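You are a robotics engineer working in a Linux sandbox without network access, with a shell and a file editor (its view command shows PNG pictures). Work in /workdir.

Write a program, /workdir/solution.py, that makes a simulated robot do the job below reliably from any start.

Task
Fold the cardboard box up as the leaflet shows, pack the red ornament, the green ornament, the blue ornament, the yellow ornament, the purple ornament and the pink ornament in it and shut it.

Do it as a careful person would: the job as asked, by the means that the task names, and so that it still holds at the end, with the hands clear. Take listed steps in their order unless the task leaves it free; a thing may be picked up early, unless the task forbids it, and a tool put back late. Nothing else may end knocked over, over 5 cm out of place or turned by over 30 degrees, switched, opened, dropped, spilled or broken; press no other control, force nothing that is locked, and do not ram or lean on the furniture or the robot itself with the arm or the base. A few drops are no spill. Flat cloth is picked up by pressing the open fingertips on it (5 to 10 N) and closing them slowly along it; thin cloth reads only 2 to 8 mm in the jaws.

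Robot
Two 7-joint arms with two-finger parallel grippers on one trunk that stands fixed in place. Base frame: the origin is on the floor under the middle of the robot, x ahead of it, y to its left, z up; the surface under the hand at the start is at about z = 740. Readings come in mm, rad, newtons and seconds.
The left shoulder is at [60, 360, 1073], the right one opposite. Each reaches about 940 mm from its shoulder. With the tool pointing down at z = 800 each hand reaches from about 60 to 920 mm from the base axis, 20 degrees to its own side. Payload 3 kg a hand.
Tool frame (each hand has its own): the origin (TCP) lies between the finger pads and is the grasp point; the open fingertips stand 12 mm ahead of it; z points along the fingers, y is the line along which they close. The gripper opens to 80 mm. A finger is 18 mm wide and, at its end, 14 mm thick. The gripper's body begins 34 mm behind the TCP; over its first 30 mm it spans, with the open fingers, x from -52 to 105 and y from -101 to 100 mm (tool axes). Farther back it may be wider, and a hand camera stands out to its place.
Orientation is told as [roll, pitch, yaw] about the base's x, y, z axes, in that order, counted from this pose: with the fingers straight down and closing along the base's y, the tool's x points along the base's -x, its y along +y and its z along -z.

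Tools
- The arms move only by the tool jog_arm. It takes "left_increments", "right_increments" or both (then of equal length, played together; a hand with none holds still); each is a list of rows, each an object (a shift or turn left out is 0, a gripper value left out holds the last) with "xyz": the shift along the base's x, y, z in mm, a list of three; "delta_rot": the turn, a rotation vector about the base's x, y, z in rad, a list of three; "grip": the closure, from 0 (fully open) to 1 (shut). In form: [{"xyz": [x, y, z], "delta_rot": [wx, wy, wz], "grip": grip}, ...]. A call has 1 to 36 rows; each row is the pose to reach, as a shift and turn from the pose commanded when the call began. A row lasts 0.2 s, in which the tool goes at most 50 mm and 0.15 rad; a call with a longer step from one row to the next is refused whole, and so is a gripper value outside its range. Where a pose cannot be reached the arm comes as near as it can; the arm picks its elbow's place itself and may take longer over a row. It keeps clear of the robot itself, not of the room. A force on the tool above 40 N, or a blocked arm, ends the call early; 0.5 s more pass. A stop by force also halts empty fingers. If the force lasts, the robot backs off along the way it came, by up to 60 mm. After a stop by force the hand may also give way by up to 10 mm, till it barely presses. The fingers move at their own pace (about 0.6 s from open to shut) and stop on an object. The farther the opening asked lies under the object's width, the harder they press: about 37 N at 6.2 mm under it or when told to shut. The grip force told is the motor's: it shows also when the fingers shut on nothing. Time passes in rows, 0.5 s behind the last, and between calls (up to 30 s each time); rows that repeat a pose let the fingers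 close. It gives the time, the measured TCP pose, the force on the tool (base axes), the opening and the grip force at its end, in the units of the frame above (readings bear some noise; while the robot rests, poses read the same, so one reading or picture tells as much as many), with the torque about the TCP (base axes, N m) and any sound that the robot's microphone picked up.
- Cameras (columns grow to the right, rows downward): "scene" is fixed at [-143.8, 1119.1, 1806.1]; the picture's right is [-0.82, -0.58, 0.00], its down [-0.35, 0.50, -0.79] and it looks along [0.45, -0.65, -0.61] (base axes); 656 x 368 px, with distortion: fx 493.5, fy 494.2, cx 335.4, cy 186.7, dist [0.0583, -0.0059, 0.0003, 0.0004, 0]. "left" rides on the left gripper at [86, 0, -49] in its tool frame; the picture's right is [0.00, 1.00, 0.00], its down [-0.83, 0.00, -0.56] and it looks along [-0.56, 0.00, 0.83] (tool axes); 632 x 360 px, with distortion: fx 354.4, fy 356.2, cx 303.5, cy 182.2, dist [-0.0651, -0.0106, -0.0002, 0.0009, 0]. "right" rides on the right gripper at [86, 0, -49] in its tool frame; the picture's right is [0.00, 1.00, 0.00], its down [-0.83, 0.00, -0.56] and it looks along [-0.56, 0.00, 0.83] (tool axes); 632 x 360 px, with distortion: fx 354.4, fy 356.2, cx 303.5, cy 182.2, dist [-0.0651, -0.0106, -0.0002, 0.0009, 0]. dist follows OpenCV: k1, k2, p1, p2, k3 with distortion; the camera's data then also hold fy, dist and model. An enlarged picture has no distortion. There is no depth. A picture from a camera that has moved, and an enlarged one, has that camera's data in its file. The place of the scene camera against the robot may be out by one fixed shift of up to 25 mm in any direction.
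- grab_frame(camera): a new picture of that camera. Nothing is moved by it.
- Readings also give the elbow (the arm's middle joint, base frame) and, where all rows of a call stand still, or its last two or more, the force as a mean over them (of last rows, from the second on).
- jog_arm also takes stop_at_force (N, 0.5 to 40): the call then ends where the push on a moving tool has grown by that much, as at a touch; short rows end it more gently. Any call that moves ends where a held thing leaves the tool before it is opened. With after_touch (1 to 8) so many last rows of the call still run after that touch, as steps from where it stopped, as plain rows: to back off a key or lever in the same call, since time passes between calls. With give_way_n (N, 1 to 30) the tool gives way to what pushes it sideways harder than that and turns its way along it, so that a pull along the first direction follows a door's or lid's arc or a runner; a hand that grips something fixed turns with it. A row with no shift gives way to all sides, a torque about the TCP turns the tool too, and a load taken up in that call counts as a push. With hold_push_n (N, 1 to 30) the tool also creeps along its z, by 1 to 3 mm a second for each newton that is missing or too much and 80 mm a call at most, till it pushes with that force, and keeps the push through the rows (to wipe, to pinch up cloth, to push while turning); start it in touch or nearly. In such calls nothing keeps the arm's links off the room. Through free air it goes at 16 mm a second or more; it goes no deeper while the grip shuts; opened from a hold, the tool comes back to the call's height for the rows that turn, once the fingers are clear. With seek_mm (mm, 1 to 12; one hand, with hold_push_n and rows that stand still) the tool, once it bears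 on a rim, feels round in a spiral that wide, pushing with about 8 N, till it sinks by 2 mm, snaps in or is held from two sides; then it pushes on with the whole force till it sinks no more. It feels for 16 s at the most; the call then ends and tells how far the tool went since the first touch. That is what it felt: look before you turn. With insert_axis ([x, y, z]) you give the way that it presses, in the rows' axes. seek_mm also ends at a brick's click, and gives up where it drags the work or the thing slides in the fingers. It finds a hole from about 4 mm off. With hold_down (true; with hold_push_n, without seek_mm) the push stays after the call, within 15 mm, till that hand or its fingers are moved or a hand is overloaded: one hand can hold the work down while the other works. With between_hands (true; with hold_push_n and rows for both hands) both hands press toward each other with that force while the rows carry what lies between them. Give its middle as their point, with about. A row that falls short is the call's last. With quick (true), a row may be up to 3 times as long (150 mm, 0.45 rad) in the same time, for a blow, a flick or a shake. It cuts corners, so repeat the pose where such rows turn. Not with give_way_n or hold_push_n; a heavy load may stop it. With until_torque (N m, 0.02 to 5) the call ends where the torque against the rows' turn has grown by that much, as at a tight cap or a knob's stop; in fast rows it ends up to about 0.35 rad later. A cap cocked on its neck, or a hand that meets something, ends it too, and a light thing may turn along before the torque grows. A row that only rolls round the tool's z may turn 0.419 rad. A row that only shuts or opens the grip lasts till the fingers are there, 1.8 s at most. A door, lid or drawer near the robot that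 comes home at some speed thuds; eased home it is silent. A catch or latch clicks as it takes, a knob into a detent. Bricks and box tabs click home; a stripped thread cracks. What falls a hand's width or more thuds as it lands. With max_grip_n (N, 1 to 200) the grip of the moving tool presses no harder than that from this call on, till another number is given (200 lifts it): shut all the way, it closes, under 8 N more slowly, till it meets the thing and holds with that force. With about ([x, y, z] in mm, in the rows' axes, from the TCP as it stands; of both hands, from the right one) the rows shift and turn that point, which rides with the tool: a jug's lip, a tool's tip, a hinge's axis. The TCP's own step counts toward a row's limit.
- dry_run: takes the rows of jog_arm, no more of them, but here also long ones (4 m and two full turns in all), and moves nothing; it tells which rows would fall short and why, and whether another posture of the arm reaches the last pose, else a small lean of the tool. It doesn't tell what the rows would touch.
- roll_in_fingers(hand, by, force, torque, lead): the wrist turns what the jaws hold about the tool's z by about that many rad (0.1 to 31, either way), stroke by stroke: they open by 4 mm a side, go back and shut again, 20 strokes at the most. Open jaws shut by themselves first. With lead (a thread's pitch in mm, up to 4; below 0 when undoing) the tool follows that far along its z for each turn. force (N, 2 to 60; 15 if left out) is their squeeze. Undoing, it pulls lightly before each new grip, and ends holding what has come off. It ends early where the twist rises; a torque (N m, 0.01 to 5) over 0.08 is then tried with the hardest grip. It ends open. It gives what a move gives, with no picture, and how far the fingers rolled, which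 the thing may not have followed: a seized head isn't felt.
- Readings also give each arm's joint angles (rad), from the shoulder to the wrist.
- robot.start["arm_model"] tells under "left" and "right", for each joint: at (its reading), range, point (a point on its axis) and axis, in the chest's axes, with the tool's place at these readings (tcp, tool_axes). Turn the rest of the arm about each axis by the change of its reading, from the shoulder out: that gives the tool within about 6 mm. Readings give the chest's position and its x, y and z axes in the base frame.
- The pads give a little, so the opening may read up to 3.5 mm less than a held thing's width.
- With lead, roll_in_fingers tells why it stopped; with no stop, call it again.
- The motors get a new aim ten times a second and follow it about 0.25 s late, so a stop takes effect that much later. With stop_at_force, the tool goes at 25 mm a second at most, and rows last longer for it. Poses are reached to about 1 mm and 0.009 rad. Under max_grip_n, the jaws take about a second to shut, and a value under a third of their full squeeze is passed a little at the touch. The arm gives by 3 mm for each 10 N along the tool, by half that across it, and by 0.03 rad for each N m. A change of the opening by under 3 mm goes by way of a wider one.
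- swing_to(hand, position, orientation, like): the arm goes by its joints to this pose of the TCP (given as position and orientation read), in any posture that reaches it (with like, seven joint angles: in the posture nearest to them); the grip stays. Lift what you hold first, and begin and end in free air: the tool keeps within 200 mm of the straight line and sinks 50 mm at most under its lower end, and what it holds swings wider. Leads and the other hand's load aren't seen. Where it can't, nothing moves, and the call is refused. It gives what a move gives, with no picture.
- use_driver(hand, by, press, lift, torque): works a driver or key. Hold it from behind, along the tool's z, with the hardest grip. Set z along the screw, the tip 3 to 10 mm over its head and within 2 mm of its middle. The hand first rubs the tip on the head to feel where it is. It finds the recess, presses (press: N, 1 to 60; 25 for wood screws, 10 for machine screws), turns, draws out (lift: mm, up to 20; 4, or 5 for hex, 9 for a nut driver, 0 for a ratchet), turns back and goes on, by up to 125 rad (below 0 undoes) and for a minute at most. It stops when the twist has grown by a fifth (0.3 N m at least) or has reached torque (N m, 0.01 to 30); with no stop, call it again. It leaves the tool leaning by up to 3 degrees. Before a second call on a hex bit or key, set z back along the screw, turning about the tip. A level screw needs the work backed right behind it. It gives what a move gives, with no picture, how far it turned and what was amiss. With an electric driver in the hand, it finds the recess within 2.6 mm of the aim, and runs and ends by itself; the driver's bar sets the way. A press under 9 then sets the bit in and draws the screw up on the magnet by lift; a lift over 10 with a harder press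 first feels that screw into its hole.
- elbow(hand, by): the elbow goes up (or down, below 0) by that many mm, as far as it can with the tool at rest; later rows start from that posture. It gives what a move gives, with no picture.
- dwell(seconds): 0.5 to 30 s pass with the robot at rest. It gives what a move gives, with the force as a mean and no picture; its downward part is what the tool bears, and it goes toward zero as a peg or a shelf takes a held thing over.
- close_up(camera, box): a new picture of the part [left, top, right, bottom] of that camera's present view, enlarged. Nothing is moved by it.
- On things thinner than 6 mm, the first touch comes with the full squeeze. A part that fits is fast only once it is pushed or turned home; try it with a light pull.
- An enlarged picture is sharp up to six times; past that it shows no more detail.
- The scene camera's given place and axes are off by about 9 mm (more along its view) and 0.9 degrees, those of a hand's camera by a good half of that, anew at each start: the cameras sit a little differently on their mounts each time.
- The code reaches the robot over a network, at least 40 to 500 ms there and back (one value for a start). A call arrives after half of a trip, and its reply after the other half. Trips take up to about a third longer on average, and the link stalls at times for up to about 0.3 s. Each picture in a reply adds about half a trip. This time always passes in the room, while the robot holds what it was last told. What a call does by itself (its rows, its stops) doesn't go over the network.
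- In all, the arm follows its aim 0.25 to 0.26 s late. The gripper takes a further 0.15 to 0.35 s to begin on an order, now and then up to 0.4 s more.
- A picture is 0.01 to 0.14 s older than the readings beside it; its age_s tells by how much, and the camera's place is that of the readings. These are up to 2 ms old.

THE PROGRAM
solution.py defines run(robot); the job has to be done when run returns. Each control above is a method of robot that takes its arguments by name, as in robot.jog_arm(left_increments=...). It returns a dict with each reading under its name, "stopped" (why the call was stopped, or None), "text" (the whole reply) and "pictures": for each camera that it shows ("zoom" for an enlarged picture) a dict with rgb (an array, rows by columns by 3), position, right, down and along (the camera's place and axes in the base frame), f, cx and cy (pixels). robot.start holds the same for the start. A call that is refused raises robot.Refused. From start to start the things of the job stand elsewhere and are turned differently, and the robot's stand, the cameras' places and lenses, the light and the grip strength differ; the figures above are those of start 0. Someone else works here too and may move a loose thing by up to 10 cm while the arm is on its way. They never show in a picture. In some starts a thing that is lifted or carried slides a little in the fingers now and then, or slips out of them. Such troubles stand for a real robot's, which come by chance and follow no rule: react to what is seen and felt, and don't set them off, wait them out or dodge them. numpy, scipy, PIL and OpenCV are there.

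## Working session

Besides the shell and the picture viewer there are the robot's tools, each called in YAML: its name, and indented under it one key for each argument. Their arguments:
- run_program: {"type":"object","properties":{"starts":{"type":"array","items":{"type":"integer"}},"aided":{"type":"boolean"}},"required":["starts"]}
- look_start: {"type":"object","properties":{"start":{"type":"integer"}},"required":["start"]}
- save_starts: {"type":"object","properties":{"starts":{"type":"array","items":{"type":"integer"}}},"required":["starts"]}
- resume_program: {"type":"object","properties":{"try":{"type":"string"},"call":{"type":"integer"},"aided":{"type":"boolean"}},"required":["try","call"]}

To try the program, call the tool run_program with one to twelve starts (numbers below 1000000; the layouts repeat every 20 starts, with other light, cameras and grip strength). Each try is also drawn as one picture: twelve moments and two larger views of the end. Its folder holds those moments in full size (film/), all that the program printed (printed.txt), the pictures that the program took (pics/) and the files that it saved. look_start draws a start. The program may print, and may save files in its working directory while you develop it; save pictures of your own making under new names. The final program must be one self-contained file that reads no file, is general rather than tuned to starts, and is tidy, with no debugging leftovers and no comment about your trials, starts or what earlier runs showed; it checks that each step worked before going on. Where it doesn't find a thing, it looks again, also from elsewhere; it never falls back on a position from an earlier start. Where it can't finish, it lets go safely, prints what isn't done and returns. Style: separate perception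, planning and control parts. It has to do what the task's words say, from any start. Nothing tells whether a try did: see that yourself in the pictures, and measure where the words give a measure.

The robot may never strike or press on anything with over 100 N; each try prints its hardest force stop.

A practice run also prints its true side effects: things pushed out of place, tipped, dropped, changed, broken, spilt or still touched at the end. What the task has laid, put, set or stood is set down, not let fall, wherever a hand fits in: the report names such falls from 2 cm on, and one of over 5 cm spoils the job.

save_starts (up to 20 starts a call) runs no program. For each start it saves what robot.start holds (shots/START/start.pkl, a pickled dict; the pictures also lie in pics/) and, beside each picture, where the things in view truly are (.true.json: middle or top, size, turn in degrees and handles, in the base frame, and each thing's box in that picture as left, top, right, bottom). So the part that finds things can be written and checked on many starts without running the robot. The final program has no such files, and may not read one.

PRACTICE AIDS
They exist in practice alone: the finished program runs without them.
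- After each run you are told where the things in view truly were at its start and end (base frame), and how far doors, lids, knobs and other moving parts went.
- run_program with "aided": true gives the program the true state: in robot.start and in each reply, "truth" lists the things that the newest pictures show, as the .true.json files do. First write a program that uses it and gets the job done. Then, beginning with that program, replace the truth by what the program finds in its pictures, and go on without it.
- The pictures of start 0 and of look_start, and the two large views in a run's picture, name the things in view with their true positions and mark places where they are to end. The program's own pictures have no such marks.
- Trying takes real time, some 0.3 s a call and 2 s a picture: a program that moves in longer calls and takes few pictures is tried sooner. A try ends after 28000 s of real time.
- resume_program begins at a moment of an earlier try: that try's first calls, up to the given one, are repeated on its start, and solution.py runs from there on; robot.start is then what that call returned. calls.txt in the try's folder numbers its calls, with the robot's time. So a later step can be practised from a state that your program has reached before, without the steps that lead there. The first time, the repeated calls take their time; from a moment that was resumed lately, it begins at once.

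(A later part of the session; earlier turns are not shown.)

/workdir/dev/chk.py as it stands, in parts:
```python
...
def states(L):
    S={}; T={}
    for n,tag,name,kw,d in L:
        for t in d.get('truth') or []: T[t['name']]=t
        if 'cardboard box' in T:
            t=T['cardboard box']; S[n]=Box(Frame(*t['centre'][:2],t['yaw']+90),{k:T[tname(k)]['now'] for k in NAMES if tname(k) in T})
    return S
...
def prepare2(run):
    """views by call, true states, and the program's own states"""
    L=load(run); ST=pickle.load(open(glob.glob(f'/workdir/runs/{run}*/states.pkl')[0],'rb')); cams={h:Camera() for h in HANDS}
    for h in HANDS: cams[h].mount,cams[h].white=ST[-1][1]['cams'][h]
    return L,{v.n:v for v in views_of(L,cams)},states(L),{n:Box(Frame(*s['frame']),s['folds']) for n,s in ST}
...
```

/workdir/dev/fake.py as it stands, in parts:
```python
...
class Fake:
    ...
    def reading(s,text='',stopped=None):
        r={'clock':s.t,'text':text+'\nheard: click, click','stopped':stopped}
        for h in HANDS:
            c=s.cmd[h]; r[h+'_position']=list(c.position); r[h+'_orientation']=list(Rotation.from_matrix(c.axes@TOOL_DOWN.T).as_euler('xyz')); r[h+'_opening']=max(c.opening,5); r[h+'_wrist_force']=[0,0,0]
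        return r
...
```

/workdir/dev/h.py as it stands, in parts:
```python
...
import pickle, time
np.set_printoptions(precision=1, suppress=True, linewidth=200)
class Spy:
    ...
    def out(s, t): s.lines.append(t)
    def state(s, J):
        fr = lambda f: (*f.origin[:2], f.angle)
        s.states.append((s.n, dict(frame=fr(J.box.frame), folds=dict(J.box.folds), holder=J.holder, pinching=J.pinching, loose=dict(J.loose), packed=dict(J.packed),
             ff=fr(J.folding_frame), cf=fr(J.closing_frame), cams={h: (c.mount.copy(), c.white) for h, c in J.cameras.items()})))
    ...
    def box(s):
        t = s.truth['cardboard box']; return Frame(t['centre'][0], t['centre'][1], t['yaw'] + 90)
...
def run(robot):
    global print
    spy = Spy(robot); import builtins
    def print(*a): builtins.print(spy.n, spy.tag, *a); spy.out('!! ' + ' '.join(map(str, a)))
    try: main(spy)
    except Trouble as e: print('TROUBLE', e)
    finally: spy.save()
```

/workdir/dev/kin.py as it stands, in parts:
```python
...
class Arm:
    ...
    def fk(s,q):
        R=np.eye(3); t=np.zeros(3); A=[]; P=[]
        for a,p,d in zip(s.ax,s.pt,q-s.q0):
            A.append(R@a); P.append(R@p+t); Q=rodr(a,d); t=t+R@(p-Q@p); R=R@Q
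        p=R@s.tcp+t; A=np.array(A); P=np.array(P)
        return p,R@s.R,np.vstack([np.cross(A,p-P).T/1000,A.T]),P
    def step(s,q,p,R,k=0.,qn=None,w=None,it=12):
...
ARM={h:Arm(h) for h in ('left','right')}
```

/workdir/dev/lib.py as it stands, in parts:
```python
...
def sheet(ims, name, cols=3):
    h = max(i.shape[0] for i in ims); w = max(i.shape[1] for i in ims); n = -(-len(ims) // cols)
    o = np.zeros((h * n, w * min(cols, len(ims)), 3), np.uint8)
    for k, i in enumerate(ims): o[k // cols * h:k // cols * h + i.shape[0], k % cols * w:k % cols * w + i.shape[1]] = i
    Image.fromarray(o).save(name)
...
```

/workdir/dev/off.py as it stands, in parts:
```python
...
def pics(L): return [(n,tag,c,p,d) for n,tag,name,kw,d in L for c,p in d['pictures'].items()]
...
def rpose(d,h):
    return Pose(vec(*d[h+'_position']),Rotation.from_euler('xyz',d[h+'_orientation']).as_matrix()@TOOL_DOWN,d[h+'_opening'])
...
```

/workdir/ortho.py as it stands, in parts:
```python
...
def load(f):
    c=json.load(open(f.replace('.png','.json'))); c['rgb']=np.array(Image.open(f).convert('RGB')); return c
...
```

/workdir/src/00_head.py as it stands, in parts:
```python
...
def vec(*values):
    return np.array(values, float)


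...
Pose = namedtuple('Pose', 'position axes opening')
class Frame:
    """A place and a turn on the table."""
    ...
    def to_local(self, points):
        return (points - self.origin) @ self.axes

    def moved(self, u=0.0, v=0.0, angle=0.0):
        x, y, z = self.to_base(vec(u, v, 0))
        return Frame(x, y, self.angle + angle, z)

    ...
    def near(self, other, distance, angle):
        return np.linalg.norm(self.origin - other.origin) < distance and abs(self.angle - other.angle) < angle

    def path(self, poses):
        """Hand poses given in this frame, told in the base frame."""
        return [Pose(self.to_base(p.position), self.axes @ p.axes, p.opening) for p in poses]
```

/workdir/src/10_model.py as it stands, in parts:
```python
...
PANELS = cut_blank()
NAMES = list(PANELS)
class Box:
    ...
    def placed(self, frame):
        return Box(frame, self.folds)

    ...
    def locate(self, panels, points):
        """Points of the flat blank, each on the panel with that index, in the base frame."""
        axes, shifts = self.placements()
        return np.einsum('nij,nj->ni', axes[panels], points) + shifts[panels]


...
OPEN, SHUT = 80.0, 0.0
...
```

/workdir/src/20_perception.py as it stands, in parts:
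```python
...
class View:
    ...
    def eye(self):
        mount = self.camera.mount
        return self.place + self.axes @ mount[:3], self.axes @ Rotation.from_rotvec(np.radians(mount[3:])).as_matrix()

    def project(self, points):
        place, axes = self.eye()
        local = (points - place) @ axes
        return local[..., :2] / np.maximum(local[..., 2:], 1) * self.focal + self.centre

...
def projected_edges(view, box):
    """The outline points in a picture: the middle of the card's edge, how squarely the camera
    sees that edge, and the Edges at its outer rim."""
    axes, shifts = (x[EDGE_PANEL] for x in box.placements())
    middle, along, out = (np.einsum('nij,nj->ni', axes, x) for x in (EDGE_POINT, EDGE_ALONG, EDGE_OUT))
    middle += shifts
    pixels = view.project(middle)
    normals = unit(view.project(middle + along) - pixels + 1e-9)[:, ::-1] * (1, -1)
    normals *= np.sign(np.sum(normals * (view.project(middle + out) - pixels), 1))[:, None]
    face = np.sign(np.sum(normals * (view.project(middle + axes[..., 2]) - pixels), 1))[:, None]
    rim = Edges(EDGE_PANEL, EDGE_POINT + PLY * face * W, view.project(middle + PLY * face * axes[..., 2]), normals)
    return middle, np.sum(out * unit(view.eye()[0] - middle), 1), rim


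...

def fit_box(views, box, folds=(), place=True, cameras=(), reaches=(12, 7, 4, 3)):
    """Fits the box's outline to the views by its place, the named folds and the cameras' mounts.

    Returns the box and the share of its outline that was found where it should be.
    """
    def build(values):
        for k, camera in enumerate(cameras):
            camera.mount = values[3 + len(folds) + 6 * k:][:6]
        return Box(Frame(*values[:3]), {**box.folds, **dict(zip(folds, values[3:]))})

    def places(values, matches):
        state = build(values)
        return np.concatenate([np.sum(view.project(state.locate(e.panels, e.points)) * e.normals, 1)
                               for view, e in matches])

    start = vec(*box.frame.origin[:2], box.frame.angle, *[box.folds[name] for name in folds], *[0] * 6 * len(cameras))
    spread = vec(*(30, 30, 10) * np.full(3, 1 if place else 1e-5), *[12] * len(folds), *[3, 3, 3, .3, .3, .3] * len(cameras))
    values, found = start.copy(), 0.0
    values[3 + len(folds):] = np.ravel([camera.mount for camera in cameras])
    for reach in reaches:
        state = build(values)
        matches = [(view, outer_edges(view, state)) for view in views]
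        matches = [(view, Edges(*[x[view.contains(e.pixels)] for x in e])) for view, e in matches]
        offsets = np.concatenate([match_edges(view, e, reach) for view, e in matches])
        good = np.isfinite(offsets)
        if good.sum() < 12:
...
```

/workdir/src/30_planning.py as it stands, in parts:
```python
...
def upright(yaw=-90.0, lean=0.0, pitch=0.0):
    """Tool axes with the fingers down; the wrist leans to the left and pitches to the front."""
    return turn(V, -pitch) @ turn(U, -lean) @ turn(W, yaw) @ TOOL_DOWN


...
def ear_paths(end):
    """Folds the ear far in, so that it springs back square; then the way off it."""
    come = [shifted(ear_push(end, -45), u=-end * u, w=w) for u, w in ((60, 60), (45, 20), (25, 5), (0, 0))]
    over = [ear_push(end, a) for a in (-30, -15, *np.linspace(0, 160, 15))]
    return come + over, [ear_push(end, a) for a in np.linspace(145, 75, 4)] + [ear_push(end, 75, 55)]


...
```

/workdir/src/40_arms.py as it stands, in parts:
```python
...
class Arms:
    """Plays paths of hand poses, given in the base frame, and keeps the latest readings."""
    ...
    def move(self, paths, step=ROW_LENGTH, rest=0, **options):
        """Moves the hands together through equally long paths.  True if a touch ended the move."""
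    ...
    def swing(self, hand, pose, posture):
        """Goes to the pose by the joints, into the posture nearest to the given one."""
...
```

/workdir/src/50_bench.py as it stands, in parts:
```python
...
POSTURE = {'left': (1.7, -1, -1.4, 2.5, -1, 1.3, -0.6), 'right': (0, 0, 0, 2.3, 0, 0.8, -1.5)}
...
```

```bash
cd /workdir && python3 - <<'E'
import re
p='src/20_perception.py'; s=open(p).read()
s=s.replace('''    """The outline points in a picture: the middle of the card's edge, how squarely the camera
    sees that edge, and the Edges at its outer rim."""''','''    """The outline points in a picture: the middle of the card's edge, how squarely the camera
    sees that edge, and the Edges at its outer rim.  A normal is a pixel long, or about a mm if that is more."""''')
s=s.replace('''    normals *= np.sign(np.sum(normals * (view.project(middle + out) - pixels), 1))[:, None]
''','''    normals *= np.sign(np.sum(normals * (view.project(middle + out) - pixels), 1))[:, None]
    normals *= np.clip(330 / np.linalg.norm(middle - view.eye()[0], axis=1, keepdims=True), 1, 4)
''')
s=s.replace('''def fit_box(views, box, folds=(), place=True, cameras=(), reaches=(12, 7, 4, 3)):
    """Fits the box's outline to the views by its place, the named folds and the cameras' mounts.

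    Returns the box and the share of its outline that was found where it should be.
    """
''','''def fit_box(views, box, unsure=(), cameras=(), reaches=(12, 7, 4, 3)):
    """Fits the box's outline to the views by its place, its raised folds and the given cameras' mounts.

    The folds named as unsure may change much, the others little.  Returns the box and the share of
    its outline that was found where it should be.
    """
    folds = [name for name in NAMES if name in unsure or abs(box.folds[name]) > 5]

''')
s=s.replace('''        return np.concatenate([np.sum(view.project(state.locate(e.panels, e.points)) * e.normals, 1)
                               for view, e in matches])''','''        return np.concatenate([np.sum(view.project(state.locate(e.panels, e.points)) * e.normals, 1)
                               / np.sum(e.normals ** 2, 1) for view, e in matches])''')
s=s.replace('''    spread = vec(*(30, 30, 10) * np.full(3, 1 if place else 1e-5), *[12] * len(folds), *[3, 3, 3, .3, .3, .3] * len(cameras))
''','''    spread = vec(30, 30, 10, *[12 if name in unsure else 2 for name in folds], *[3, 3, 3, .3, .3, .3] * len(cameras))
''')
s=s.replace("folds = [name for name in NAMES if name in unsure or abs(box.folds[name]) > 5]","folds = [name for name, panel in PANELS.items()\n             if name in unsure or abs(box.folds[name]) > 5 or name == 'lid' and box.folds[panel.parent] > 5]")
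open(p,'w').write(s)
E
cat > dev/ev1.py <<'E'
exec(open('/workdir/dev/chk.py').read())
from multiprocessing import Pool
def one(run):
    L,Vs,S,E=prepare2(run); txt=open(glob.glob(f'/workdir/runs/{run}*/dev.txt')[0]).read().split('\n')
    ns=[int(l.split()[0]) for l in txt if ' check ' in l]; out=[]
    keys=sorted(E)
    for n in ns:
        views=[Vs[n-1],Vs[n]]; prev=E[n]
        b,f=fit_box(views,prev); T=S[n].frame
        e=T.to_local(b.frame.origin)[:2]
        o='%s %3d %-22s f%.2f err %5.1f %5.1f %4.1f sh %.1f %.1f |'%(run[-1],n,Vs[n].tag[:22],f,*e,b.frame.angle-T.angle,np.linalg.norm(b.frame.origin-prev.frame.origin),b.frame.angle-prev.frame.angle)
        for du,dv,da in ((10,0,0),(0,10,0),(25,0,0),(0,25,0),(-40,0,0),(0,-60,0),(90,0,0),(0,0,10)):
            p=prev.placed(prev.frame.moved(du,dv,da)); b2,f2=fit_box(views,p); near=b2.frame.near(p.frame,5,2)
            o+=' %.2f%s'%(f2,'N' if near else ' ')
        out.append(o)
    return out
if __name__=='__main__':
    with Pool(8) as P:
        for o in P.map(one,['067_start%d'%k for k in (0,1,2,3,4,6,7,8)]): print('\n'.join(o))
E
nproc; time python3 dev/ev1.py > /tmp/ev1.txt; sort -k1,1 -s /tmp/ev1.txt | awk '{print}' | grep -E "f0\.[0-7]|N" | head -80; wc -l /tmp/ev1.txt
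```

```text
2
Still running in the background as job /tmp/bash_jobs.1000/a1852385f25d (pid 1419).
```

```bash
cd /workdir && kill -- -$(cat /tmp/bash_jobs.1000/a1852385f25d/pid); sleep 1; free -g; cat > /tmp/t1.py <<'E'
exec(open('/workdir/dev/chk.py').read())
t=time.time(); L,Vs,S,E=prepare2('067_start1'); print('load',time.time()-t)
import cProfile
cProfile.run('fit_box([Vs[270],Vs[271]],E[271])','/tmp/prof')
import pstats; pstats.Stats('/tmp/prof').sort_stats('cumtime').print_stats(14)
E
timeout 200 python3 /tmp/t1.py | cut -c1-150
```

```text
               total        used        free      shared  buff/cache   available
Mem:               3           0           3           0           0           3
Swap:              0           0           0
load 1.7814209461212158
Tue Dec 22 12:25:41 2026    /tmp/prof

         43729 function calls in 0.068 seconds

   Ordered by: cumulative time
   List reduced from 149 to 14 due to restriction <14>

   ncalls  tottime  percall  cumtime  percall filename:lineno(function)
        1    0.000    0.000    0.068    0.068 {built-in method builtins.exec}
        1    0.000    0.000    0.068    0.068 <string>:1(<module>)
        1    0.001    0.001    0.068    0.068 /workdir/src/20_perception.py:131(fit_box)
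       72    0.001    0.000    0.040    0.001 /workdir/src/20_perception.py:145(places)
      168    0.015    0.000    0.038    0.000 /workdir/src/10_model.py:60(placements)
      144    0.001    0.000    0.034    0.000 /workdir/src/10_model.py:70(locate)
     2933    0.012    0.000    0.023    0.000 /workdir/src/00_head.py:53(turn)
        8    0.000    0.000    0.021    0.003 /workdir/src/20_perception.py:107(outer_edges)
       16    0.000    0.000    0.014    0.001 /workdir/src/20_perception.py:83(meets)
       16    0.008    0.000    0.009    0.001 /workdir/src/20_perception.py:19(first_hit)
        8    0.001    0.000    0.006    0.001 /workdir/src/20_perception.py:92(projected_edges)
      184    0.003    0.000    0.004    0.000 /workdir/src/20_perception.py:67(project)
     3364    0.004    0.000    0.004    0.000 {built-in method numpy.array}
```

```bash
cd /workdir && python3 - <<'E'
s=open('dev/ev1.py').read()
s=s[:s.index("if __name__")]+"for k in (0,1,2,3,4,6,7,8): print('\\n'.join(one('067_start%d'%k)),flush=True)\n"
s=s.replace("from multiprocessing import Pool\n","")
open('dev/ev1.py','w').write(s)
E
time timeout 300 python3 dev/ev1.py > /tmp/ev1.txt; grep -E "f0\.[0-7]|N" /tmp/ev1.txt | head -70; wc -l /tmp/ev1.txt
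```

```text
0  11 lift_sides             f0.99 err  -0.2   0.1 -0.5 sh 0.0 -0.0 | 0.99  0.99  0.99  0.07  0.31  0.08N 0.29N 0.99 
0  21 lift_sides             f1.00 err  -0.3   0.1  0.0 sh 0.4 -0.0 | 1.00  1.00  1.00  0.09  0.28N 0.10  0.28  1.00 
0  33 lift_sides             f0.77 err  -1.0  -0.6 -0.2 sh 0.1 -0.0 | 0.77  0.77  0.77  0.06N 0.29N 0.10  0.29  0.77 
0  48 lift_sides             f0.71 err  -0.8  -0.3  0.4 sh 0.7 0.1 | 0.71  0.71  0.71  0.05  0.31N 0.12  0.26  0.71 
0  63 lift_sides             f0.72 err  -0.8  -0.4 -0.3 sh 0.7 0.0 | 0.72  0.72  0.72  0.08  0.30N 0.16N 0.29  0.72 
1  11 lift_sides             f0.88 err  -0.7   0.0 -0.2 sh 0.1 0.0 | 0.88  0.88  0.88  0.08  0.30  0.08  0.30N 0.88 
1  21 lift_sides             f1.00 err  -1.1  -0.2 -0.5 sh 0.0 0.1 | 1.00  1.00  1.00  0.07  0.28N 0.09  0.32  0.99 
1  54 fold_ear left -1       f0.91 err  -1.2  -0.2  0.1 sh 0.2 0.1 | 0.92  0.91  0.91  0.92  0.29  0.13N 0.16  0.92 
1  73 fold_ear right -1      f0.99 err  -0.7   0.4 -0.0 sh 0.3 -0.0 | 0.99  0.99  0.99  0.99  0.32  0.11  0.21N 0.99 
1 169 bend_by_grip left left f0.83 err  -1.4  -0.2  0.0 sh 1.2 -0.1 | 0.83  0.82  0.65  0.83  0.26  0.28N 0.12  0.83 
1 195 bend_by_grip left flap f0.93 err  -1.7  -0.5 -0.2 sh 0.6 -0.1 | 0.93  0.94  0.92  0.93  0.25  0.30N 0.21  0.94 
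1 223 pack_all               f0.98 err  -0.2   0.2  0.2 sh 0.8 0.4 | 0.97  0.98  0.98  0.98  0.28N 0.23  0.08  0.97 
1 235 pack_all               f0.98 err  -1.3   0.0 -0.1 sh 1.3 -0.9 | 0.98  0.98  0.98  0.98  0.52  0.00N 0.11  0.97 
1 271 pack_all               f0.95 err  -0.8  -0.0 -0.3 sh 0.1 -0.5 | 0.95  0.95  0.94  0.95  0.29  0.18N 0.13  0.93 
1 298 pack_all               f0.95 err  -0.8   0.4 -0.3 sh 0.4 0.0 | 0.95  0.95  0.95  0.95  0.29  0.18N 0.15  0.95 
1 325 pack_all               f0.95 err  -0.7   0.3 -0.3 sh 0.4 -0.1 | 0.95  0.95  0.95  0.95  0.29  0.17N 0.14  0.95 
1 352 pack_all               f0.94 err  -0.5   0.2 -0.3 sh 0.8 -0.0 | 0.93  0.93  0.94  0.94  0.29  0.18N 0.15  0.94 
2  11 lift_sides             f0.94 err   1.5   0.6 -0.2 sh 0.5 0.0 | 0.94  0.94  0.94  0.08  0.27N 0.09  0.23  0.94 
2  23 lift_sides             f0.97 err   1.7  -0.0 -0.3 sh 0.2 -0.0 | 0.97  0.97  0.97  0.07  0.38  0.07N 0.28  0.97 
2  35 lift_sides             f1.00 err   1.0   0.2 -0.1 sh 0.5 0.0 | 1.00  1.00  1.00  0.07  0.37  0.07N 0.29  1.00 
2  55 crease_sides           f0.78 err   0.8   0.0  0.2 sh 0.7 -0.1 | 0.78  0.78  0.77  0.15  0.29  0.12N 0.36N 0.62 
2  66 crease_sides           f0.86 err   0.5  -0.5  0.3 sh 1.2 -0.1 | 0.87  0.87  0.86  0.06N 0.55  0.09  0.58  0.87 
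2  77 crease_sides           f0.99 err   1.5   0.4  0.4 sh 0.6 -0.0 | 0.98  0.99  0.99  0.05N 0.66  0.08  0.68  0.98 
2  88 fold_ear left -1       f0.93 err   0.7   0.9  0.4 sh 0.1 0.0 | 0.92  0.93  0.92  0.92  0.27  0.13N 0.16  0.93 
3  31 crease_sides           f0.73 err   0.6  -1.0 -0.6 sh 0.9 -0.3 | 0.73  0.73  0.40  0.22  0.30  0.12  0.31N 0.55 
3  41 crease_sides           f0.74 err   0.8  -1.0 -0.6 sh 0.8 -0.2 | 0.74  0.74  0.41  0.21  0.38  0.12  0.33N 0.45 
3  51 crease_sides           f0.75 err   0.7  -0.8 -0.6 sh 0.7 -0.2 | 0.75  0.75  0.41  0.20  0.35  0.12  0.33  0.57 
3  61 crease_sides           f0.75 err   0.8  -0.9 -0.6 sh 0.5 -0.2 | 0.75  0.75  0.37  0.21  0.38  0.13  0.30  0.59 
4  31 crease_sides           f0.76 err   0.9  -0.9 -0.3 sh 0.5 -0.2 | 0.76  0.76  0.77  0.26  0.32  0.10  0.38N 0.47 
4  41 crease_sides           f0.78 err   1.0  -0.9 -0.2 sh 0.4 -0.0 | 0.78  0.78  0.78  0.26  0.36  0.12  0.35N 0.57 
4  51 crease_sides           f0.77 err   1.0  -0.8 -0.3 sh 0.5 -0.1 | 0.77  0.77  0.77  0.25  0.34  0.13  0.35N 0.39 
4  61 crease_sides           f0.77 err   0.9  -1.0 -0.3 sh 0.8 -0.2 | 0.77  0.77  0.77  0.25  0.45  0.11  0.40  0.50 
6  11 lift_sides             f0.75 err  -1.3  -1.4  0.2 sh 0.9 -0.1 | 0.75  0.75  0.75  0.10  0.30  0.05  0.27  0.75 
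6  26 lift_sides             f0.98 err  -1.4  -1.3 -0.3 sh 0.6 -0.1 | 0.98  0.98  0.98  0.19  0.31N 0.09  0.31  0.98 
6  46 crease_sides           f0.72 err  -1.4  -0.9 -0.4 sh 0.6 -0.1 | 0.72  0.72  0.36  0.18  0.31  0.12  0.35N 0.45 
6  56 crease_sides           f0.71 err  -1.5  -1.1 -0.4 sh 0.8 -0.2 | 0.71  0.71  0.34  0.19  0.34  0.15  0.32  0.47 
6  66 crease_sides           f0.71 err  -1.4  -1.1 -0.5 sh 0.6 -0.3 | 0.71  0.71  0.35  0.18  0.35  0.14  0.34  0.38 
6  76 crease_sides           f0.69 err  -1.6  -1.6 -0.3 sh 1.1 -0.1 | 0.69  0.69  0.37  0.18  0.35  0.12  0.36  0.46 
7  11 lift_sides             f0.95 err  -0.4   0.1  0.2 sh 0.1 -0.0 | 0.95  0.95  0.95  0.07  0.36  0.06N 0.17N 0.95 
7  21 lift_sides             f0.99 err  -0.7  -0.2 -0.5 sh 0.3 -0.1 | 0.99  0.99  0.99  0.04  0.42  0.06N 0.31  0.99 
7  31 crease_sides           f0.74 err   0.0   0.2  0.5 sh 0.3 -0.1 | 0.74  0.74  0.74  0.18  0.29  0.09N 0.32N 0.46 
7  42 fold_ear left -1       f0.88 err  -0.5  -0.5  0.6 sh 0.5 0.0 | 0.88  0.88  0.88  0.88  0.25  0.11N 0.16  0.88 
7  61 fold_ear right -1      f0.97 err  -0.7   0.6  0.5 sh 0.2 -0.0 | 0.97  0.96  0.96  0.96  0.31  0.10  0.20N 0.96 
7 120 fold_ear right 1       f0.98 err  -0.1   0.1 -0.3 sh 0.1 0.0 | 0.98  0.98  0.98  0.98  0.40  0.18N 0.16  0.98 
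7 151 bend_by_grip left left f0.87 err  -1.2   0.2 -0.3 sh 0.8 -0.2 | 0.87  0.87  0.52  0.87  0.22  0.28  0.10N 0.87 
7 197 pack_all               f0.97 err  -0.4   0.5  0.1 sh 1.3 -0.3 | 0.96  0.97  0.97  0.97  0.93  0.00N 0.13  0.97 
7 233 pack_all               f0.92 err   0.1   0.3  0.1 sh 0.4 -0.3 | 0.92  0.92  0.93  0.92  0.30N 0.22N 0.14  0.93 
7 246 pack_all               f0.85 err  -0.5   0.4  0.1 sh 1.7 0.1 | 0.85  0.83  0.85  0.84  0.83  0.29N 0.13  0.84 
7 263 put_wings_in           f0.68 err   0.0   1.2 -0.1 sh 1.2 -0.1 | 0.69  0.69  0.54  0.34  0.19  0.20  0.14  0.69 
7 277 put_wings_in           f0.69 err   0.0   1.2 -0.1 sh 0.9 -0.0 | 0.69  0.69  0.54  0.35  0.20N 0.22  0.13  0.69 
7 291 put_wings_in           f0.69 err   0.1   1.2 -0.1 sh 1.1 -0.1 | 0.69  0.69  0.56  0.36  0.19N 0.19  0.14  0.69 
7 305 put_wings_in           f0.70 err   0.1   1.2 -0.1 sh 1.2 -0.0 | 0.70  0.70  0.55  0.35  0.19  0.20  0.13  0.69 
8  11 lift_sides             f0.80 err  -0.1  -0.4 -0.5 sh 0.7 0.1 | 0.80  0.81  0.81  0.05  0.23N 0.04N 0.24N 0.80 
8  21 lift_sides             f1.00 err  -0.1  -0.9 -0.0 sh 0.3 0.1 | 1.00  1.00  1.00  0.07  0.34  0.06N 0.31  1.00 
8  31 crease_sides           f0.81 err  -0.4  -0.9 -0.3 sh 0.3 -0.0 | 0.81  0.81  0.31N 0.26  0.31N 0.15  0.32N 0.54 
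8  51 crease_sides           f0.82 err  -0.2  -0.8 -0.4 sh 0.1 -0.1 | 0.82  0.82  0.32N 0.26  0.31  0.12  0.34  0.56 
74 /tmp/ev1.txt
real	0m33.525s
user	0m32.332s
sys	0m1.924s
```

```bash
cd /workdir && cat > /tmp/t2.py <<'E'
exec(open('/workdir/dev/chk.py').read()); exec(open('/workdir/dev/kin.py').read())
print(ARM['left'].lo,ARM['left'].hi)
for k in (0,1,2,3,4,6,7,8):
    S=pickle.load(open('/workdir/runs/067_start%d/states.pkl'%k,'rb')); print(k,np.round(S[-1][1]['ff']),np.round(S[-1][1]['cf']))
L=load('067_start2')
for n,tag,name,kw,d in L[84:94]:
    if 'left_position' in d: print(n,name,[len(v) for k,v in kw.items() if 'incr' in k],np.round(d['left_position']),np.round(d['left_joint angles'],2),np.round(d['left_elbow']),round(d['clock'],1))
n,tag,name,kw,d=L[92]; d0=L[91][4]
q=np.array(d0['left_joint angles']); p0=rpose(d0,'left')
for k,r in enumerate(kw['left_increments'][:20]):
    q,e=ARM['left'].step(q,p0.position+r['xyz'],Rotation.from_rotvec(r['delta_rot']).as_matrix()@p0.axes); print(k+1,np.round(p0.position+r['xyz']),np.round(q,2),round(e*1000,1))
E
timeout 200 python3 /tmp/t2.py
```

```text
[-2.86 -1.73 -2.86  0.1  -2.86 -0.58 -3.65] [2.86 1.73 2.86 3.04 2.86 3.12 2.08]
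0 [500. 147.   0.] [490. 147.   0.]
1 [456. 109.   0.] [456. 109.   0.]
2 [400. 147.   0.] [400. 147.   0.]
3 [500. 150.   0.] [490. 150.   0.]
4 [412. 161.   0.] [412. 161.   0.]
6 [464. 152.   0.] [464. 152.   0.]
7 [458. 158.   0.] [458. 158.   0.]
8 [456. 105.   0.] [456. 105.   0.]
86 jog_arm [6] [418. 274. 975.] [ 1.42 -1.01 -1.18  2.68 -0.98  1.22 -0.6 ] [ 101.  620. 1269.] 153.8
89 jog_arm [4] [418. 274. 975.] [ 1.42 -1.01 -1.18  2.68 -0.98  1.22 -0.6 ] [ 101.  620. 1269.] 156.3
90 jog_arm [8] [418. 274. 975.] [ 1.42 -1.01 -1.18  2.68 -0.98  1.22 -0.6 ] [ 101.  620. 1269.] 158.5
91 jog_arm [5] [417. 274. 975.] [ 1.42 -1.01 -1.18  2.68 -0.98  1.22 -0.6 ] [ 101.  620. 1269.] 160.3
92 jog_arm [36] [298. 209. 762.] [ 0.95  0.35 -0.21  2.64  2.79  0.   -3.6 ] [ 184.  221. 1344.] 167.0
93 jog_arm [2] [298. 209. 762.] [ 0.95  0.35 -0.21  2.64  2.79  0.   -3.6 ] [ 184.  221. 1344.] 168.4
1 [399. 276. 937.] [ 1.39 -1.01 -1.27  2.77 -1.07  1.13 -0.57] 0.1
2 [382. 278. 899.] [ 1.37 -1.   -1.39  2.84 -1.18  1.02 -0.55] 0.0
3 [364. 280. 862.] [ 1.38 -0.97 -1.54  2.89 -1.32  0.91 -0.52] 0.0
4 [346. 283. 824.] [ 1.43 -0.93 -1.72  2.91 -1.48  0.8  -0.47] 0.0
5 [331. 282. 784.] [ 1.56 -0.92 -1.93  2.89 -1.68  0.73 -0.36] 0.1
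6 [311. 282. 769.] [ 1.57 -0.92 -2.02  2.92 -1.8   0.72 -0.3 ] 0.0
7 [286. 282. 764.] [ 1.55 -0.91 -2.06  2.97 -1.89  0.72 -0.25] 0.0
8 [286. 273. 764.] [ 1.57 -0.94 -2.07  2.96 -1.9   0.71 -0.24] 0.0
9 [286. 262. 763.] [ 1.6  -0.97 -2.08  2.95 -1.91  0.72 -0.21] 0.0
10 [285. 249. 763.] [ 1.64 -0.99 -2.08  2.95 -1.92  0.74 -0.17] 0.0
11 [283. 243. 763.] [ 1.66 -1.01 -2.08  2.95 -1.99  0.75 -0.1 ] 0.0
12 [283. 236. 762.] [ 1.68 -1.03 -2.08  2.96 -2.05  0.78 -0.03] 0.0
13 [284. 228. 762.] [ 1.72 -1.05 -2.07  2.96 -2.09  0.82  0.03] 0.0
14 [287. 220. 762.] [ 1.76 -1.07 -2.05  2.95 -2.11  0.87  0.09] 0.0
15 [291. 213. 762.] [ 1.81 -1.08 -2.03  2.94 -2.11  0.92  0.14] 0.0
16 [299. 210. 762.] [ 1.85 -1.09 -2.    2.92 -2.09  0.96  0.16] 0.0
17 [307. 208. 762.] [ 1.89 -1.09 -1.98  2.9  -2.06  1.    0.17] 0.0
18 [314. 208. 762.] [ 1.91 -1.09 -1.96  2.88 -2.03  1.02  0.17] 0.0
19 [318. 209. 762.] [ 1.91 -1.09 -1.96  2.87 -2.02  1.02  0.16] 0.1
20 [322. 209. 763.] [ 1.91 -1.09 -1.96  2.86 -2.    1.01  0.14] 0.0
```

```bash
cd /workdir && cat > /tmp/t3.py <<'E'
exec(open('/workdir/dev/chk.py').read())
ims=[]
for k in (2,4):
    L=load('067_start%d'%k); P=pics(L)
    ims+= [L[0][4]['pictures']['scene']['rgb'], [p for n,t,c,p,d in P if n>0][0]['rgb']]
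    for t in L[0][4]['truth']:
        if 'now' not in t and 'ornament' not in t['name']: print(k,t['name'],t.get('centre'),t.get('size'),t.get('yaw'))
sheet(ims,cols=2)
E
timeout 200 python3 /tmp/t3.py
```

```text
2 cardboard box [386.0, 134.0, 741.0] [173.0, 138.0, 3.0] -72.0
2 cardboard box inside None [146.0, 101.0] -72.0
2 folded red t-shirt [613.0, -272.0, 770.0] [180.0, 199.0, 20.0] -89.0
2 folded red t-shirt [607.0, -268.0, 750.0] [180.0, 199.0, 20.0] -91.0
2 blue t-shirt [377.0, -310.0, 766.0] None None
4 cardboard box [391.0, 154.0, 741.0] [173.0, 138.0, 3.0] -82.0
4 cardboard box inside None [146.0, 101.0] -82.0
4 blue t-shirt [377.0, -310.0, 766.0] None None
4 folded red t-shirt [613.0, -272.0, 770.0] [180.0, 199.0, 20.0] -89.0
4 grey tray [368.0, -310.0, 760.0] [245.0, 228.0, 40.0] 90.0
```

View /workdir/m.png

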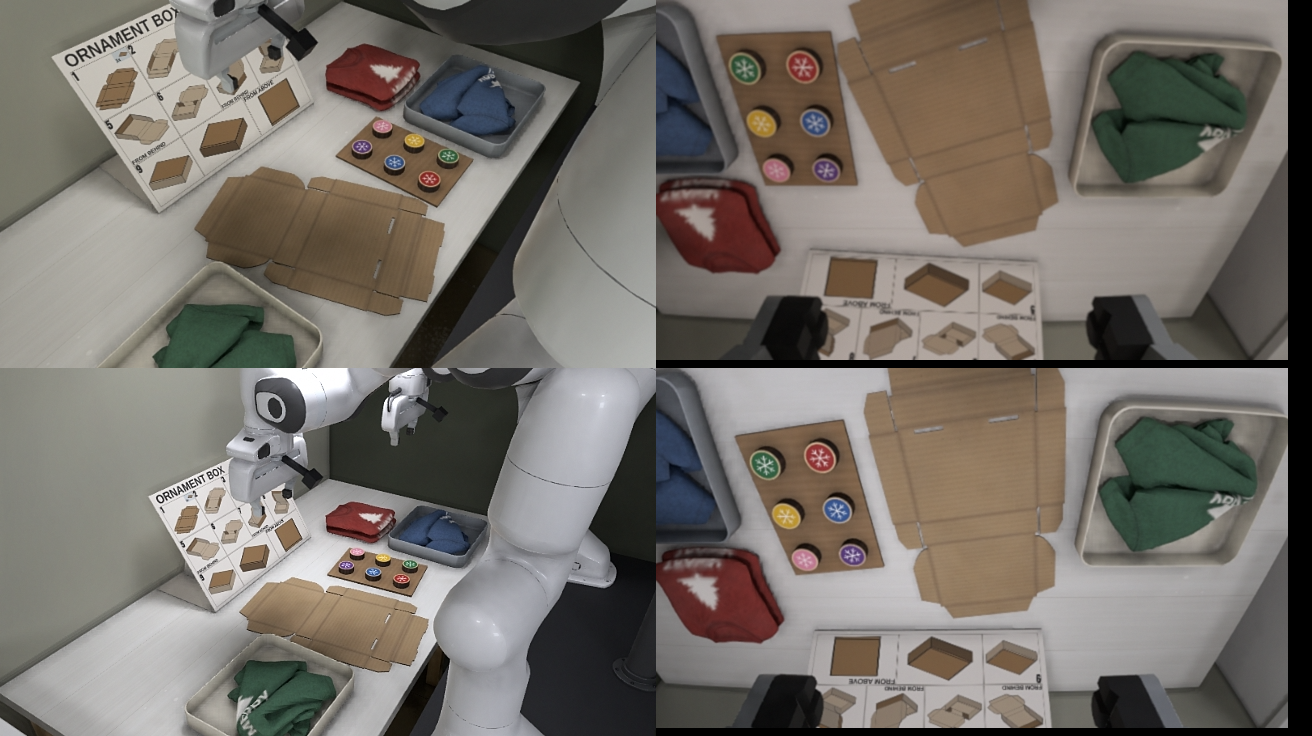

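```bash
cd /workdir && cat > dev/d5.py <<'E'
def main(robot):
    A = Arms(robot)
    def q(): return np.round(A.reading['left_joint angles'], 2)
    for y in (280, 210):
        A.swing('left', Pose(vec(400, y, 830), upright(), OPEN), POSTURE['left'])
        last = q()
        for x in range(330, 230, -8):
            try: A.move({'left': [Pose(vec(x, y, 800), upright(), SHUT)]}, rest=0)
            except Mishap as m: print(x, m); break
            if np.abs(q() - last).max() > 0.6: print(y, x, 'FLIP', last.tolist(), q().tolist()); break
            last = q()
        else: print(y, 'no flip', last.tolist())
        A.move({'left': [Pose(vec(400, y, 850), upright(), SHUT)]})
E
./mk2 dev/d5.py
```

```text
(no output)
```

run_program:
  starts: [2]

```text
start 2: the program ran to its end; ended at 18 s after 6 calls; force stops 0; side effects: none; picture: runs/068_start2/film.png
truly, at the start (base frame, mm): cardboard box middle [386.0, 134.0, 741.0], turned -72.0 degrees; red ornament middle [334.0, -52.0, 754.0], turned -90.0 degrees; cardboard box inside top [388.0, 135.0, 743.0], turned -72.0 degrees; green ornament middle [334.0, -128.0, 754.0], turned -73.0 degrees; blue ornament middle [410.0, -52.0, 754.0], turned -56.0 degrees; yellow ornament middle [410.0, -128.0, 754.0], turned -39.0 degrees; purple ornament middle [486.0, -52.0, 754.0], turned -22.0 degrees; pink ornament middle [486.0, -128.0, 754.0], turned -5.0 degrees; folded red t-shirt middle [613.0, -272.0, 770.0], turned -89.0 degrees; folded red t-shirt middle [607.0, -268.0, 750.0], turned -91.0 degrees; cardboard box lid middle [550.0, 187.0, 741.0], turned to 0.0 degrees (shut 90.0, open 0.0); cardboard box right lid wing middle [582.0, 96.0, 741.0], turned to 0.0 degrees (shut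 90.0, open 0.0); cardboard box back wall middle [470.0, 162.0, 741.0], turned to -0.0 degrees (shut 90.0, open 0.0); blue t-shirt middle [377.0, -310.0, 766.0]; cardboard box right back ear middle [502.0, 61.0, 741.0], turned to 0.0 degrees (shut 90.0, open 0.0); cardboard box lid flap middle [625.0, 211.0, 741.0], turned to 0.0 degrees (shut 90.0, open 0.0)
truly, at the end (base frame, mm): cardboard box middle [386.0, 134.0, 741.0], turned -72.0 degrees; red ornament middle [334.0, -52.0, 754.0], turned -90.0 degrees; green ornament middle [334.0, -128.0, 754.0], turned -73.0 degrees; purple ornament middle [486.0, -52.0, 754.0], turned -22.0 degrees; pink ornament middle [486.0, -128.0, 754.0], turned -5.0 degrees; cardboard box left side middle [354.0, 235.0, 741.0], turned to 0.0 degrees (shut 90.0, open 0.0); cardboard box left back ear middle [437.0, 262.0, 741.0], turned to 0.0 degrees (shut 90.0, open 0.0); cardboard box back wall middle [470.0, 162.0, 741.0], turned to -0.0 degrees (shut 90.0, open 0.0); cardboard box left front ear middle [268.0, 208.0, 741.0], turned to 0.0 degrees (shut 90.0, open 0.0); cardboard box left lid wing middle [523.0, 280.0, 741.0], turned to 0.0 degrees (shut 90.0, open 0.0); cardboard box front wall middle [301.0, 107.0, 741.0], turned to -0.0 degrees (shut 90.0, open 0.0); cardboard box lid middle [550.0, 187.0, 741.0], turned to 0.0 degrees (shut 90.0, open 0.0); cardboard box wall top middle [280.0, 100.0, 741.0], turned to -0.0 degrees (shut 90.0, open 0.0); cardboard box right side middle [418.0, 33.0, 741.0], turned to 0.0 degrees (shut 90.0, open 0.0); cardboard box right back ear middle [502.0, 61.0, 741.0], turned to 0.0 degrees (shut 90.0, open 0.0); cardboard box inner wall middle [258.0, 93.0, 741.0], turned to 0.0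 degrees (shut 90.0, open 0.0)
truly, parts that move: cardboard box lid turns from 90 (shut) to 0 (open) degrees: 0 at the start, 0 to 0 on the way, 0 at the end; cardboard box right lid wing turns from 90 (shut) to 0 (open) degrees: 0 at the start, 0 to 0 on the way, 0 at the end; cardboard box back wall turns from 90 (shut) to 0 (open) degrees: -0 at the start, -0 to -0 on the way, -0 at the end; cardboard box right back ear turns from 90 (shut) to 0 (open) degrees: 0 at the start, 0 to 0 on the way, 0 at the end; cardboard box lid flap turns from 90 (shut) to 0 (open) degrees: 0 at the start, 0 to 0 on the way, 0 at the end; cardboard box left back ear turns from 90 (shut) to 0 (open) degrees: 0 at the start, 0 to 0 on the way, 0 at the end; cardboard box left side turns from 90 (shut) to 0 (open) degrees: 0 at the start, 0 to 0 on the way, 0 at the end; cardboard box left lid wing turns from 90 (shut) to 0 (open) degrees: 0 at the start, 0 to 0 on the way, 0 at the end
2  330 the arm was stopped: a place is out of reach
5  210 330 FLIP [1.9, -0.88, -1.74, 2.69, -1.35, 0.89, -0.27] [2.59, -0.15, -2.3, 2.92, -0.79, 0.16, -0.51]
```

```bash
cd /workdir && cat runs/068_start2/dev.txt; cat > /tmp/t2.py <<'E'
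exec(open('/workdir/dev/chk.py').read()); exec(open('/workdir/dev/kin.py').read())
L=load('068')
for n,tag,name,kw,d in L:
    if 'left_position' in d: print(n,name,[len(v) for k,v in kw.items() if 'incr' in k],np.round(d['left_position']),np.round(d['left_joint angles'],2),np.round(d['left_elbow']),round(d['clock'],1))
# highest j4 seen in any good run
for r in ('067_start1','067_start7','067_start8','067_start4','067_start2'):
    L=load(r); Q=[(d['left_joint angles'][3],n,tag,np.round(d['left_position']),np.round(d['left_joint angles'],2)) for n,tag,name,kw,d in L if 'left_position' in d]; print(r,max(Q,key=lambda t:t[0]))
E
timeout 200 python3 /tmp/t2.py
```

```text
  # 2 left hand out of reach, approached as far as the arm can: row 2 (row 2: the arm would meet the robot's body; short by 7.0 mm and 0.0 rad)
!! 330 the arm was stopped: a place is out of reach
!! 210 330 FLIP [1.9, -0.88, -1.74, 2.69, -1.35, 0.89, -0.27] [2.59, -0.15, -2.3, 2.92, -0.79, 0.16, -0.51]
0 start [] [ 544.  151. 1039.] [ 0.3  -0.03  0.1   2.19  0.    0.98  0.4 ] [ 131.  330. 1391.] 0.0
1 swing_to [] [400. 280. 830.] [ 1.63 -0.92 -1.7   2.75 -1.4   0.92 -0.43] [ 159.  612. 1256.] 3.8
2 jog_arm [2] [337. 279. 802.] [ 2.54 -0.05 -2.4   3.03 -0.43  0.08 -1.  ] [ 153.  358. 1384.] 8.4
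3 jog_arm [2] [400. 280. 850.] [ 2.37  0.13 -2.04  2.87  0.36  0.35 -1.59] [ 108.  306. 1390.] 9.9
4 swing_to [] [400. 210. 830.] [ 1.9  -0.88 -1.74  2.69 -1.35  0.89 -0.27] [ 221.  572. 1266.] 13.2
5 jog_arm [2] [331. 210. 800.] [ 2.59 -0.15 -2.3   2.92 -0.79  0.16 -0.51] [ 179.  363. 1375.] 16.0
6 jog_arm [2] [404. 211. 850.] [ 1.85 -0.1  -1.51  2.8  -0.28  0.37 -0.96] [ 143.  362. 1386.] 17.4
067_start1 (2.758, 60, 'fold_ear left -1', array([367., 172., 804.]), array([ 2.  , -0.98, -1.83,  2.76, -1.77,  0.89,  0.07]))
067_start7 (2.813, 48, 'fold_ear left -1', array([365., 214., 805.]), array([ 1.85, -0.89, -1.82,  2.81, -1.76,  0.8 ,  0.01]))
067_start8 (2.745, 9, 'lift_sides', array([421., 232., 849.]), array([ 0.49,  0.02, -0.15,  2.74, -0.31,  0.43, -1.03]))
067_start4 (2.901, 9, 'lift_sides', array([375., 268., 845.]), array([ 0.44, -0.09, -0.17,  2.9 , -0.36,  0.41, -0.82]))
067_start2 (2.925, 9, 'lift_sides', array([352., 244., 844.]), array([ 0.57, -0.12, -0.2 ,  2.92, -0.32,  0.44, -0.59]))
```

```bash
cd /workdir && cat > /tmp/t4.py <<'E'
exec(open('/workdir/dev/chk.py').read()); exec(open('/workdir/dev/kin.py').read())
A=ARM['left']; rng=np.random.default_rng(0)
def geo(q):
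    p,R,J,P=A.fk(q); return P
print(np.round(A.pt)); print(np.round(A.ax,2))
for name,q in (('067 end',[0.95,0.35,-0.21,2.64,2.79,0,-3.6]),('068 c2',[2.54,-0.05,-2.4,3.03,-0.43,0.08,-1.]),('068 c5',[2.59,-0.15,-2.3,2.92,-0.79,0.16,-0.51]),('ok 2.925',[0.57,-0.12,-0.2,2.92,-0.32,0.44,-0.59])):
    print(name,np.round(geo(np.array(q))[3:]).astype(int).tolist())
over,back=ear_paths(-1)
for x,y in ((400,147),):
    F=Frame(x,y,0); path=F.path(over+back); seen=[]
    for k in range(150):
        q=rng.uniform(A.lo,A.hi); q,e=A.step(q,path[0].position,path[0].axes,it=60)
        if e>1e-3 or any(np.abs(q-s).max()<.35 for s in seen): continue
        seen.append(q); q0=q; m=np.full(7,9.); E=0; j4=0; Ws=[]
        for p in path:
            q,e=A.step(q,p.position,p.axes); m=np.minimum(m,np.minimum(q-A.lo,A.hi-q)); E=max(E,e); j4=max(j4,q[3]); Ws.append(geo(q)[[3,5]])
        if E<1e-3 and m.min()>.05: print(np.round(q0,2),'m %.2f j%d j4 %.2f'%(m.min(),m.argmin()+1,j4),'E,W', np.round(Ws[5]).astype(int).tolist(),np.round(Ws[15]).astype(int).tolist())
E
timeout 300 python3 /tmp/t4.py
```

```text
[[  60.  360. 1073.]
 [  60.  360. 1073.]
 [  27.  367. 1387.]
 [ 106.  343. 1396.]
 [ 424.  248. 1185.]
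 [ 424.  248. 1185.]
 [ 508.  224. 1078.]]
[[ 0.    0.   -1.  ]
 [ 0.21  0.98  0.  ]
 [ 0.1  -0.02 -0.99]
 [ 0.29  0.96  0.01]
 [-0.68  0.2   0.7 ]
 [ 0.28  0.96  0.  ]
 [-0.    0.    1.  ]]
067 end [[181, 220, 1342], [303, 142, 977], [303, 142, 977], [282, 215, 861]]
068 c2 [[155, 357, 1386], [263, 329, 1009], [263, 329, 1009], [337, 282, 902]]
068 c5 [[179, 361, 1377], [290, 285, 1008], [290, 285, 1008], [334, 208, 902]]
ok 2.925 [[105, 351, 1396], [293, 269, 1062], [293, 269, 1062], [358, 229, 946]]
[-1.6   0.33  1.49  2.97 -0.93  0.26 -0.77] m 0.07 j4 j4 2.97 E,W [[244, 429, 1334], [325, 374, 954]] [[244, 396, 1340], [330, 282, 974]]
[ 1.54 -0.34 -1.66  2.97 -0.95  0.27 -0.76] m 0.07 j4 j4 2.97 E,W [[234, 464, 1329], [307, 379, 953]] [[249, 433, 1329], [324, 285, 973]]
[-1.03 -0.89  1.64  2.9   1.55  0.98 -2.35] m 0.07 j4 j4 2.97 E,W [[-2, 105, 1268], [235, 227, 979]] [[-44, 102, 1244], [216, 155, 954]]
[ 0.11  0.27 -0.03  2.51 -2.78 -0.38  1.32] m 0.08 j5 j4 2.83 E,W [[256, 383, 1333], [370, 330, 961]] [[230, 316, 1348], [348, 268, 977]]
```

```bash
cd /workdir && cat > dev/d5.py <<'E'
def main(robot):
    A = Arms(robot)
    def q(): return np.round(A.reading['left_joint angles'], 2)
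    for y, z, like in ((210, 790, POSTURE['left']), (280, 790, POSTURE['left']), (210, 790, (1.7,-1.4,-1.6,2.6,-1.5,1.4,-.3)), (280, 790, (.11,.27,-.03,2.51,-2.78,-.38,1.32))):
        A.swing('left', Pose(vec(400, y, z + 30), upright(), OPEN), like)
        robot.out('swing %s' % q())
        for x in range(400, 270, -10):
            try: A.move({'left': [Pose(vec(x, y, z), upright(), SHUT)]}, rest=0)
            except Mishap as m: print(x, m); break
            robot.out('%d %d %s %.1f' % (x, y, q(), A.reading['clock']))
        A.move({'left': [Pose(vec(400, y, 850), upright(), SHUT)]})
E
sed -i 's/np.set_printoptions(precision=1, suppress=True, linewidth=200)/np.set_printoptions(precision=2, suppress=True, linewidth=200)/' dev/h.py; ./mk2 dev/d5.py;  sed -i 's/np.set_printoptions(precision=2, suppress=True, linewidth=200)/np.set_printoptions(precision=1, suppress=True, linewidth=200)/' dev/h.py
```

```text
(no output)
```

run_program:
  starts: [2]

```text
start 2: the program ran to its end; ended at 19 s after 13 calls; force stops 0; side effects: none; picture: runs/069_start2/film.png
truly, at the start (base frame, mm): cardboard box middle [386.0, 134.0, 741.0], turned -72.0 degrees; red ornament middle [334.0, -52.0, 754.0], turned -90.0 degrees; cardboard box inside top [388.0, 135.0, 743.0], turned -72.0 degrees; green ornament middle [334.0, -128.0, 754.0], turned -73.0 degrees; blue ornament middle [410.0, -52.0, 754.0], turned -56.0 degrees; yellow ornament middle [410.0, -128.0, 754.0], turned -39.0 degrees; purple ornament middle [486.0, -52.0, 754.0], turned -22.0 degrees; pink ornament middle [486.0, -128.0, 754.0], turned -5.0 degrees; folded red t-shirt middle [613.0, -272.0, 770.0], turned -89.0 degrees; folded red t-shirt middle [607.0, -268.0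, 750.0], turned -91.0 degrees; cardboard box lid middle [550.0, 187.0, 741.0], turned to 0.0 degrees (shut 90.0, open 0.0); cardboard box right lid wing middle [582.0, 96.0, 741.0], turned to 0.0 degrees (shut 90.0, open 0.0); cardboard box back wall middle [470.0, 162.0, 741.0], turned to -0.0 degrees (shut 90.0, open 0.0); blue t-shirt middle [377.0, -310.0, 766.0]; cardboard box right back ear middle [502.0, 61.0, 741.0], turned to 0.0 degrees (shut 90.0, open 0.0); cardboard box lid flap middle [625.0, 211.0, 741.0], turned to 0.0 degrees (shut 90.0, open 0.0)
truly, at the end (base frame, mm): cardboard box middle [386.0, 134.0, 741.0], turned -72.0 degrees; purple ornament middle [486.0, -52.0, 754.0], turned -22.0 degrees; pink ornament middle [486.0, -128.0, 754.0], turned -5.0 degrees; cardboard box left front ear middle [268.0, 208.0, 741.0], turned to 0.0 degrees (shut 90.0, open 0.0); cardboard box left side middle [354.0, 235.0, 741.0], turned to 0.0 degrees (shut 90.0, open 0.0); cardboard box left back ear middle [437.0, 262.0, 741.0], turned to 0.0 degrees (shut 90.0, open 0.0); cardboard box back wall middle [470.0, 162.0, 741.0], turned to -0.0 degrees (shut 90.0, open 0.0); cardboard box right front ear middle [333.0, 6.0, 741.0], turned to 0.0 degrees (shut 90.0, open 0.0); cardboard box right side middle [418.0, 33.0, 741.0], turned to 0.0 degrees (shut 90.0, open 0.0); folded red t-shirt middle [613.0, -272.0, 770.0], turned -89.0 degrees; cardboard box left lid wing middle [523.0, 280.0, 741.0], turned to 0.0 degrees (shut 90.0, open 0.0); folded red t-shirt middle [607.0, -268.0, 750.0], turned -91.0 degrees; green t-shirt middle [401.0, 434.0, 766.0]; cardboard box lid middle [550.0, 187.0, 741.0], turned to 0.0 degrees (shut 90.0, open 0.0); cardboard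 box right back ear middle [502.0, 61.0, 741.0], turned to 0.0 degrees (shut 90.0, open 0.0); cream tray middle [410.0, 435.0, 760.0], turned -90.0 degrees
truly, parts that move: cardboard box lid turns from 90 (shut) to 0 (open) degrees: 0 at the start, 0 to 0 on the way, 0 at the end; cardboard box right lid wing turns from 90 (shut) to 0 (open) degrees: 0 at the start, 0 to 0 on the way, 0 at the end; cardboard box back wall turns from 90 (shut) to 0 (open) degrees: -0 at the start, -0 to -0 on the way, -0 at the end; cardboard box right back ear turns from 90 (shut) to 0 (open) degrees: 0 at the start, 0 to 0 on the way, 0 at the end; cardboard box lid flap turns from 90 (shut) to 0 (open) degrees: 0 at the start, 0 to 0 on the way, 0 at the end; cardboard box left side turns from 90 (shut) to 0 (open) degrees: 0 at the start, 0 to 0 on the way, 0 at the end; cardboard box left back ear turns from 90 (shut) to 0 (open) degrees: 0 at the start, 0 to 0 on the way, 0 at the end; cardboard box left front ear turns from 90 (shut) to 0 (open) degrees: 0 at the start, 0 to 0 on the way, 0 at the end
12  300 the arm was stopped: a place is out of reach
13  TROUBLE the arm was stopped: a place is out of reach
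```

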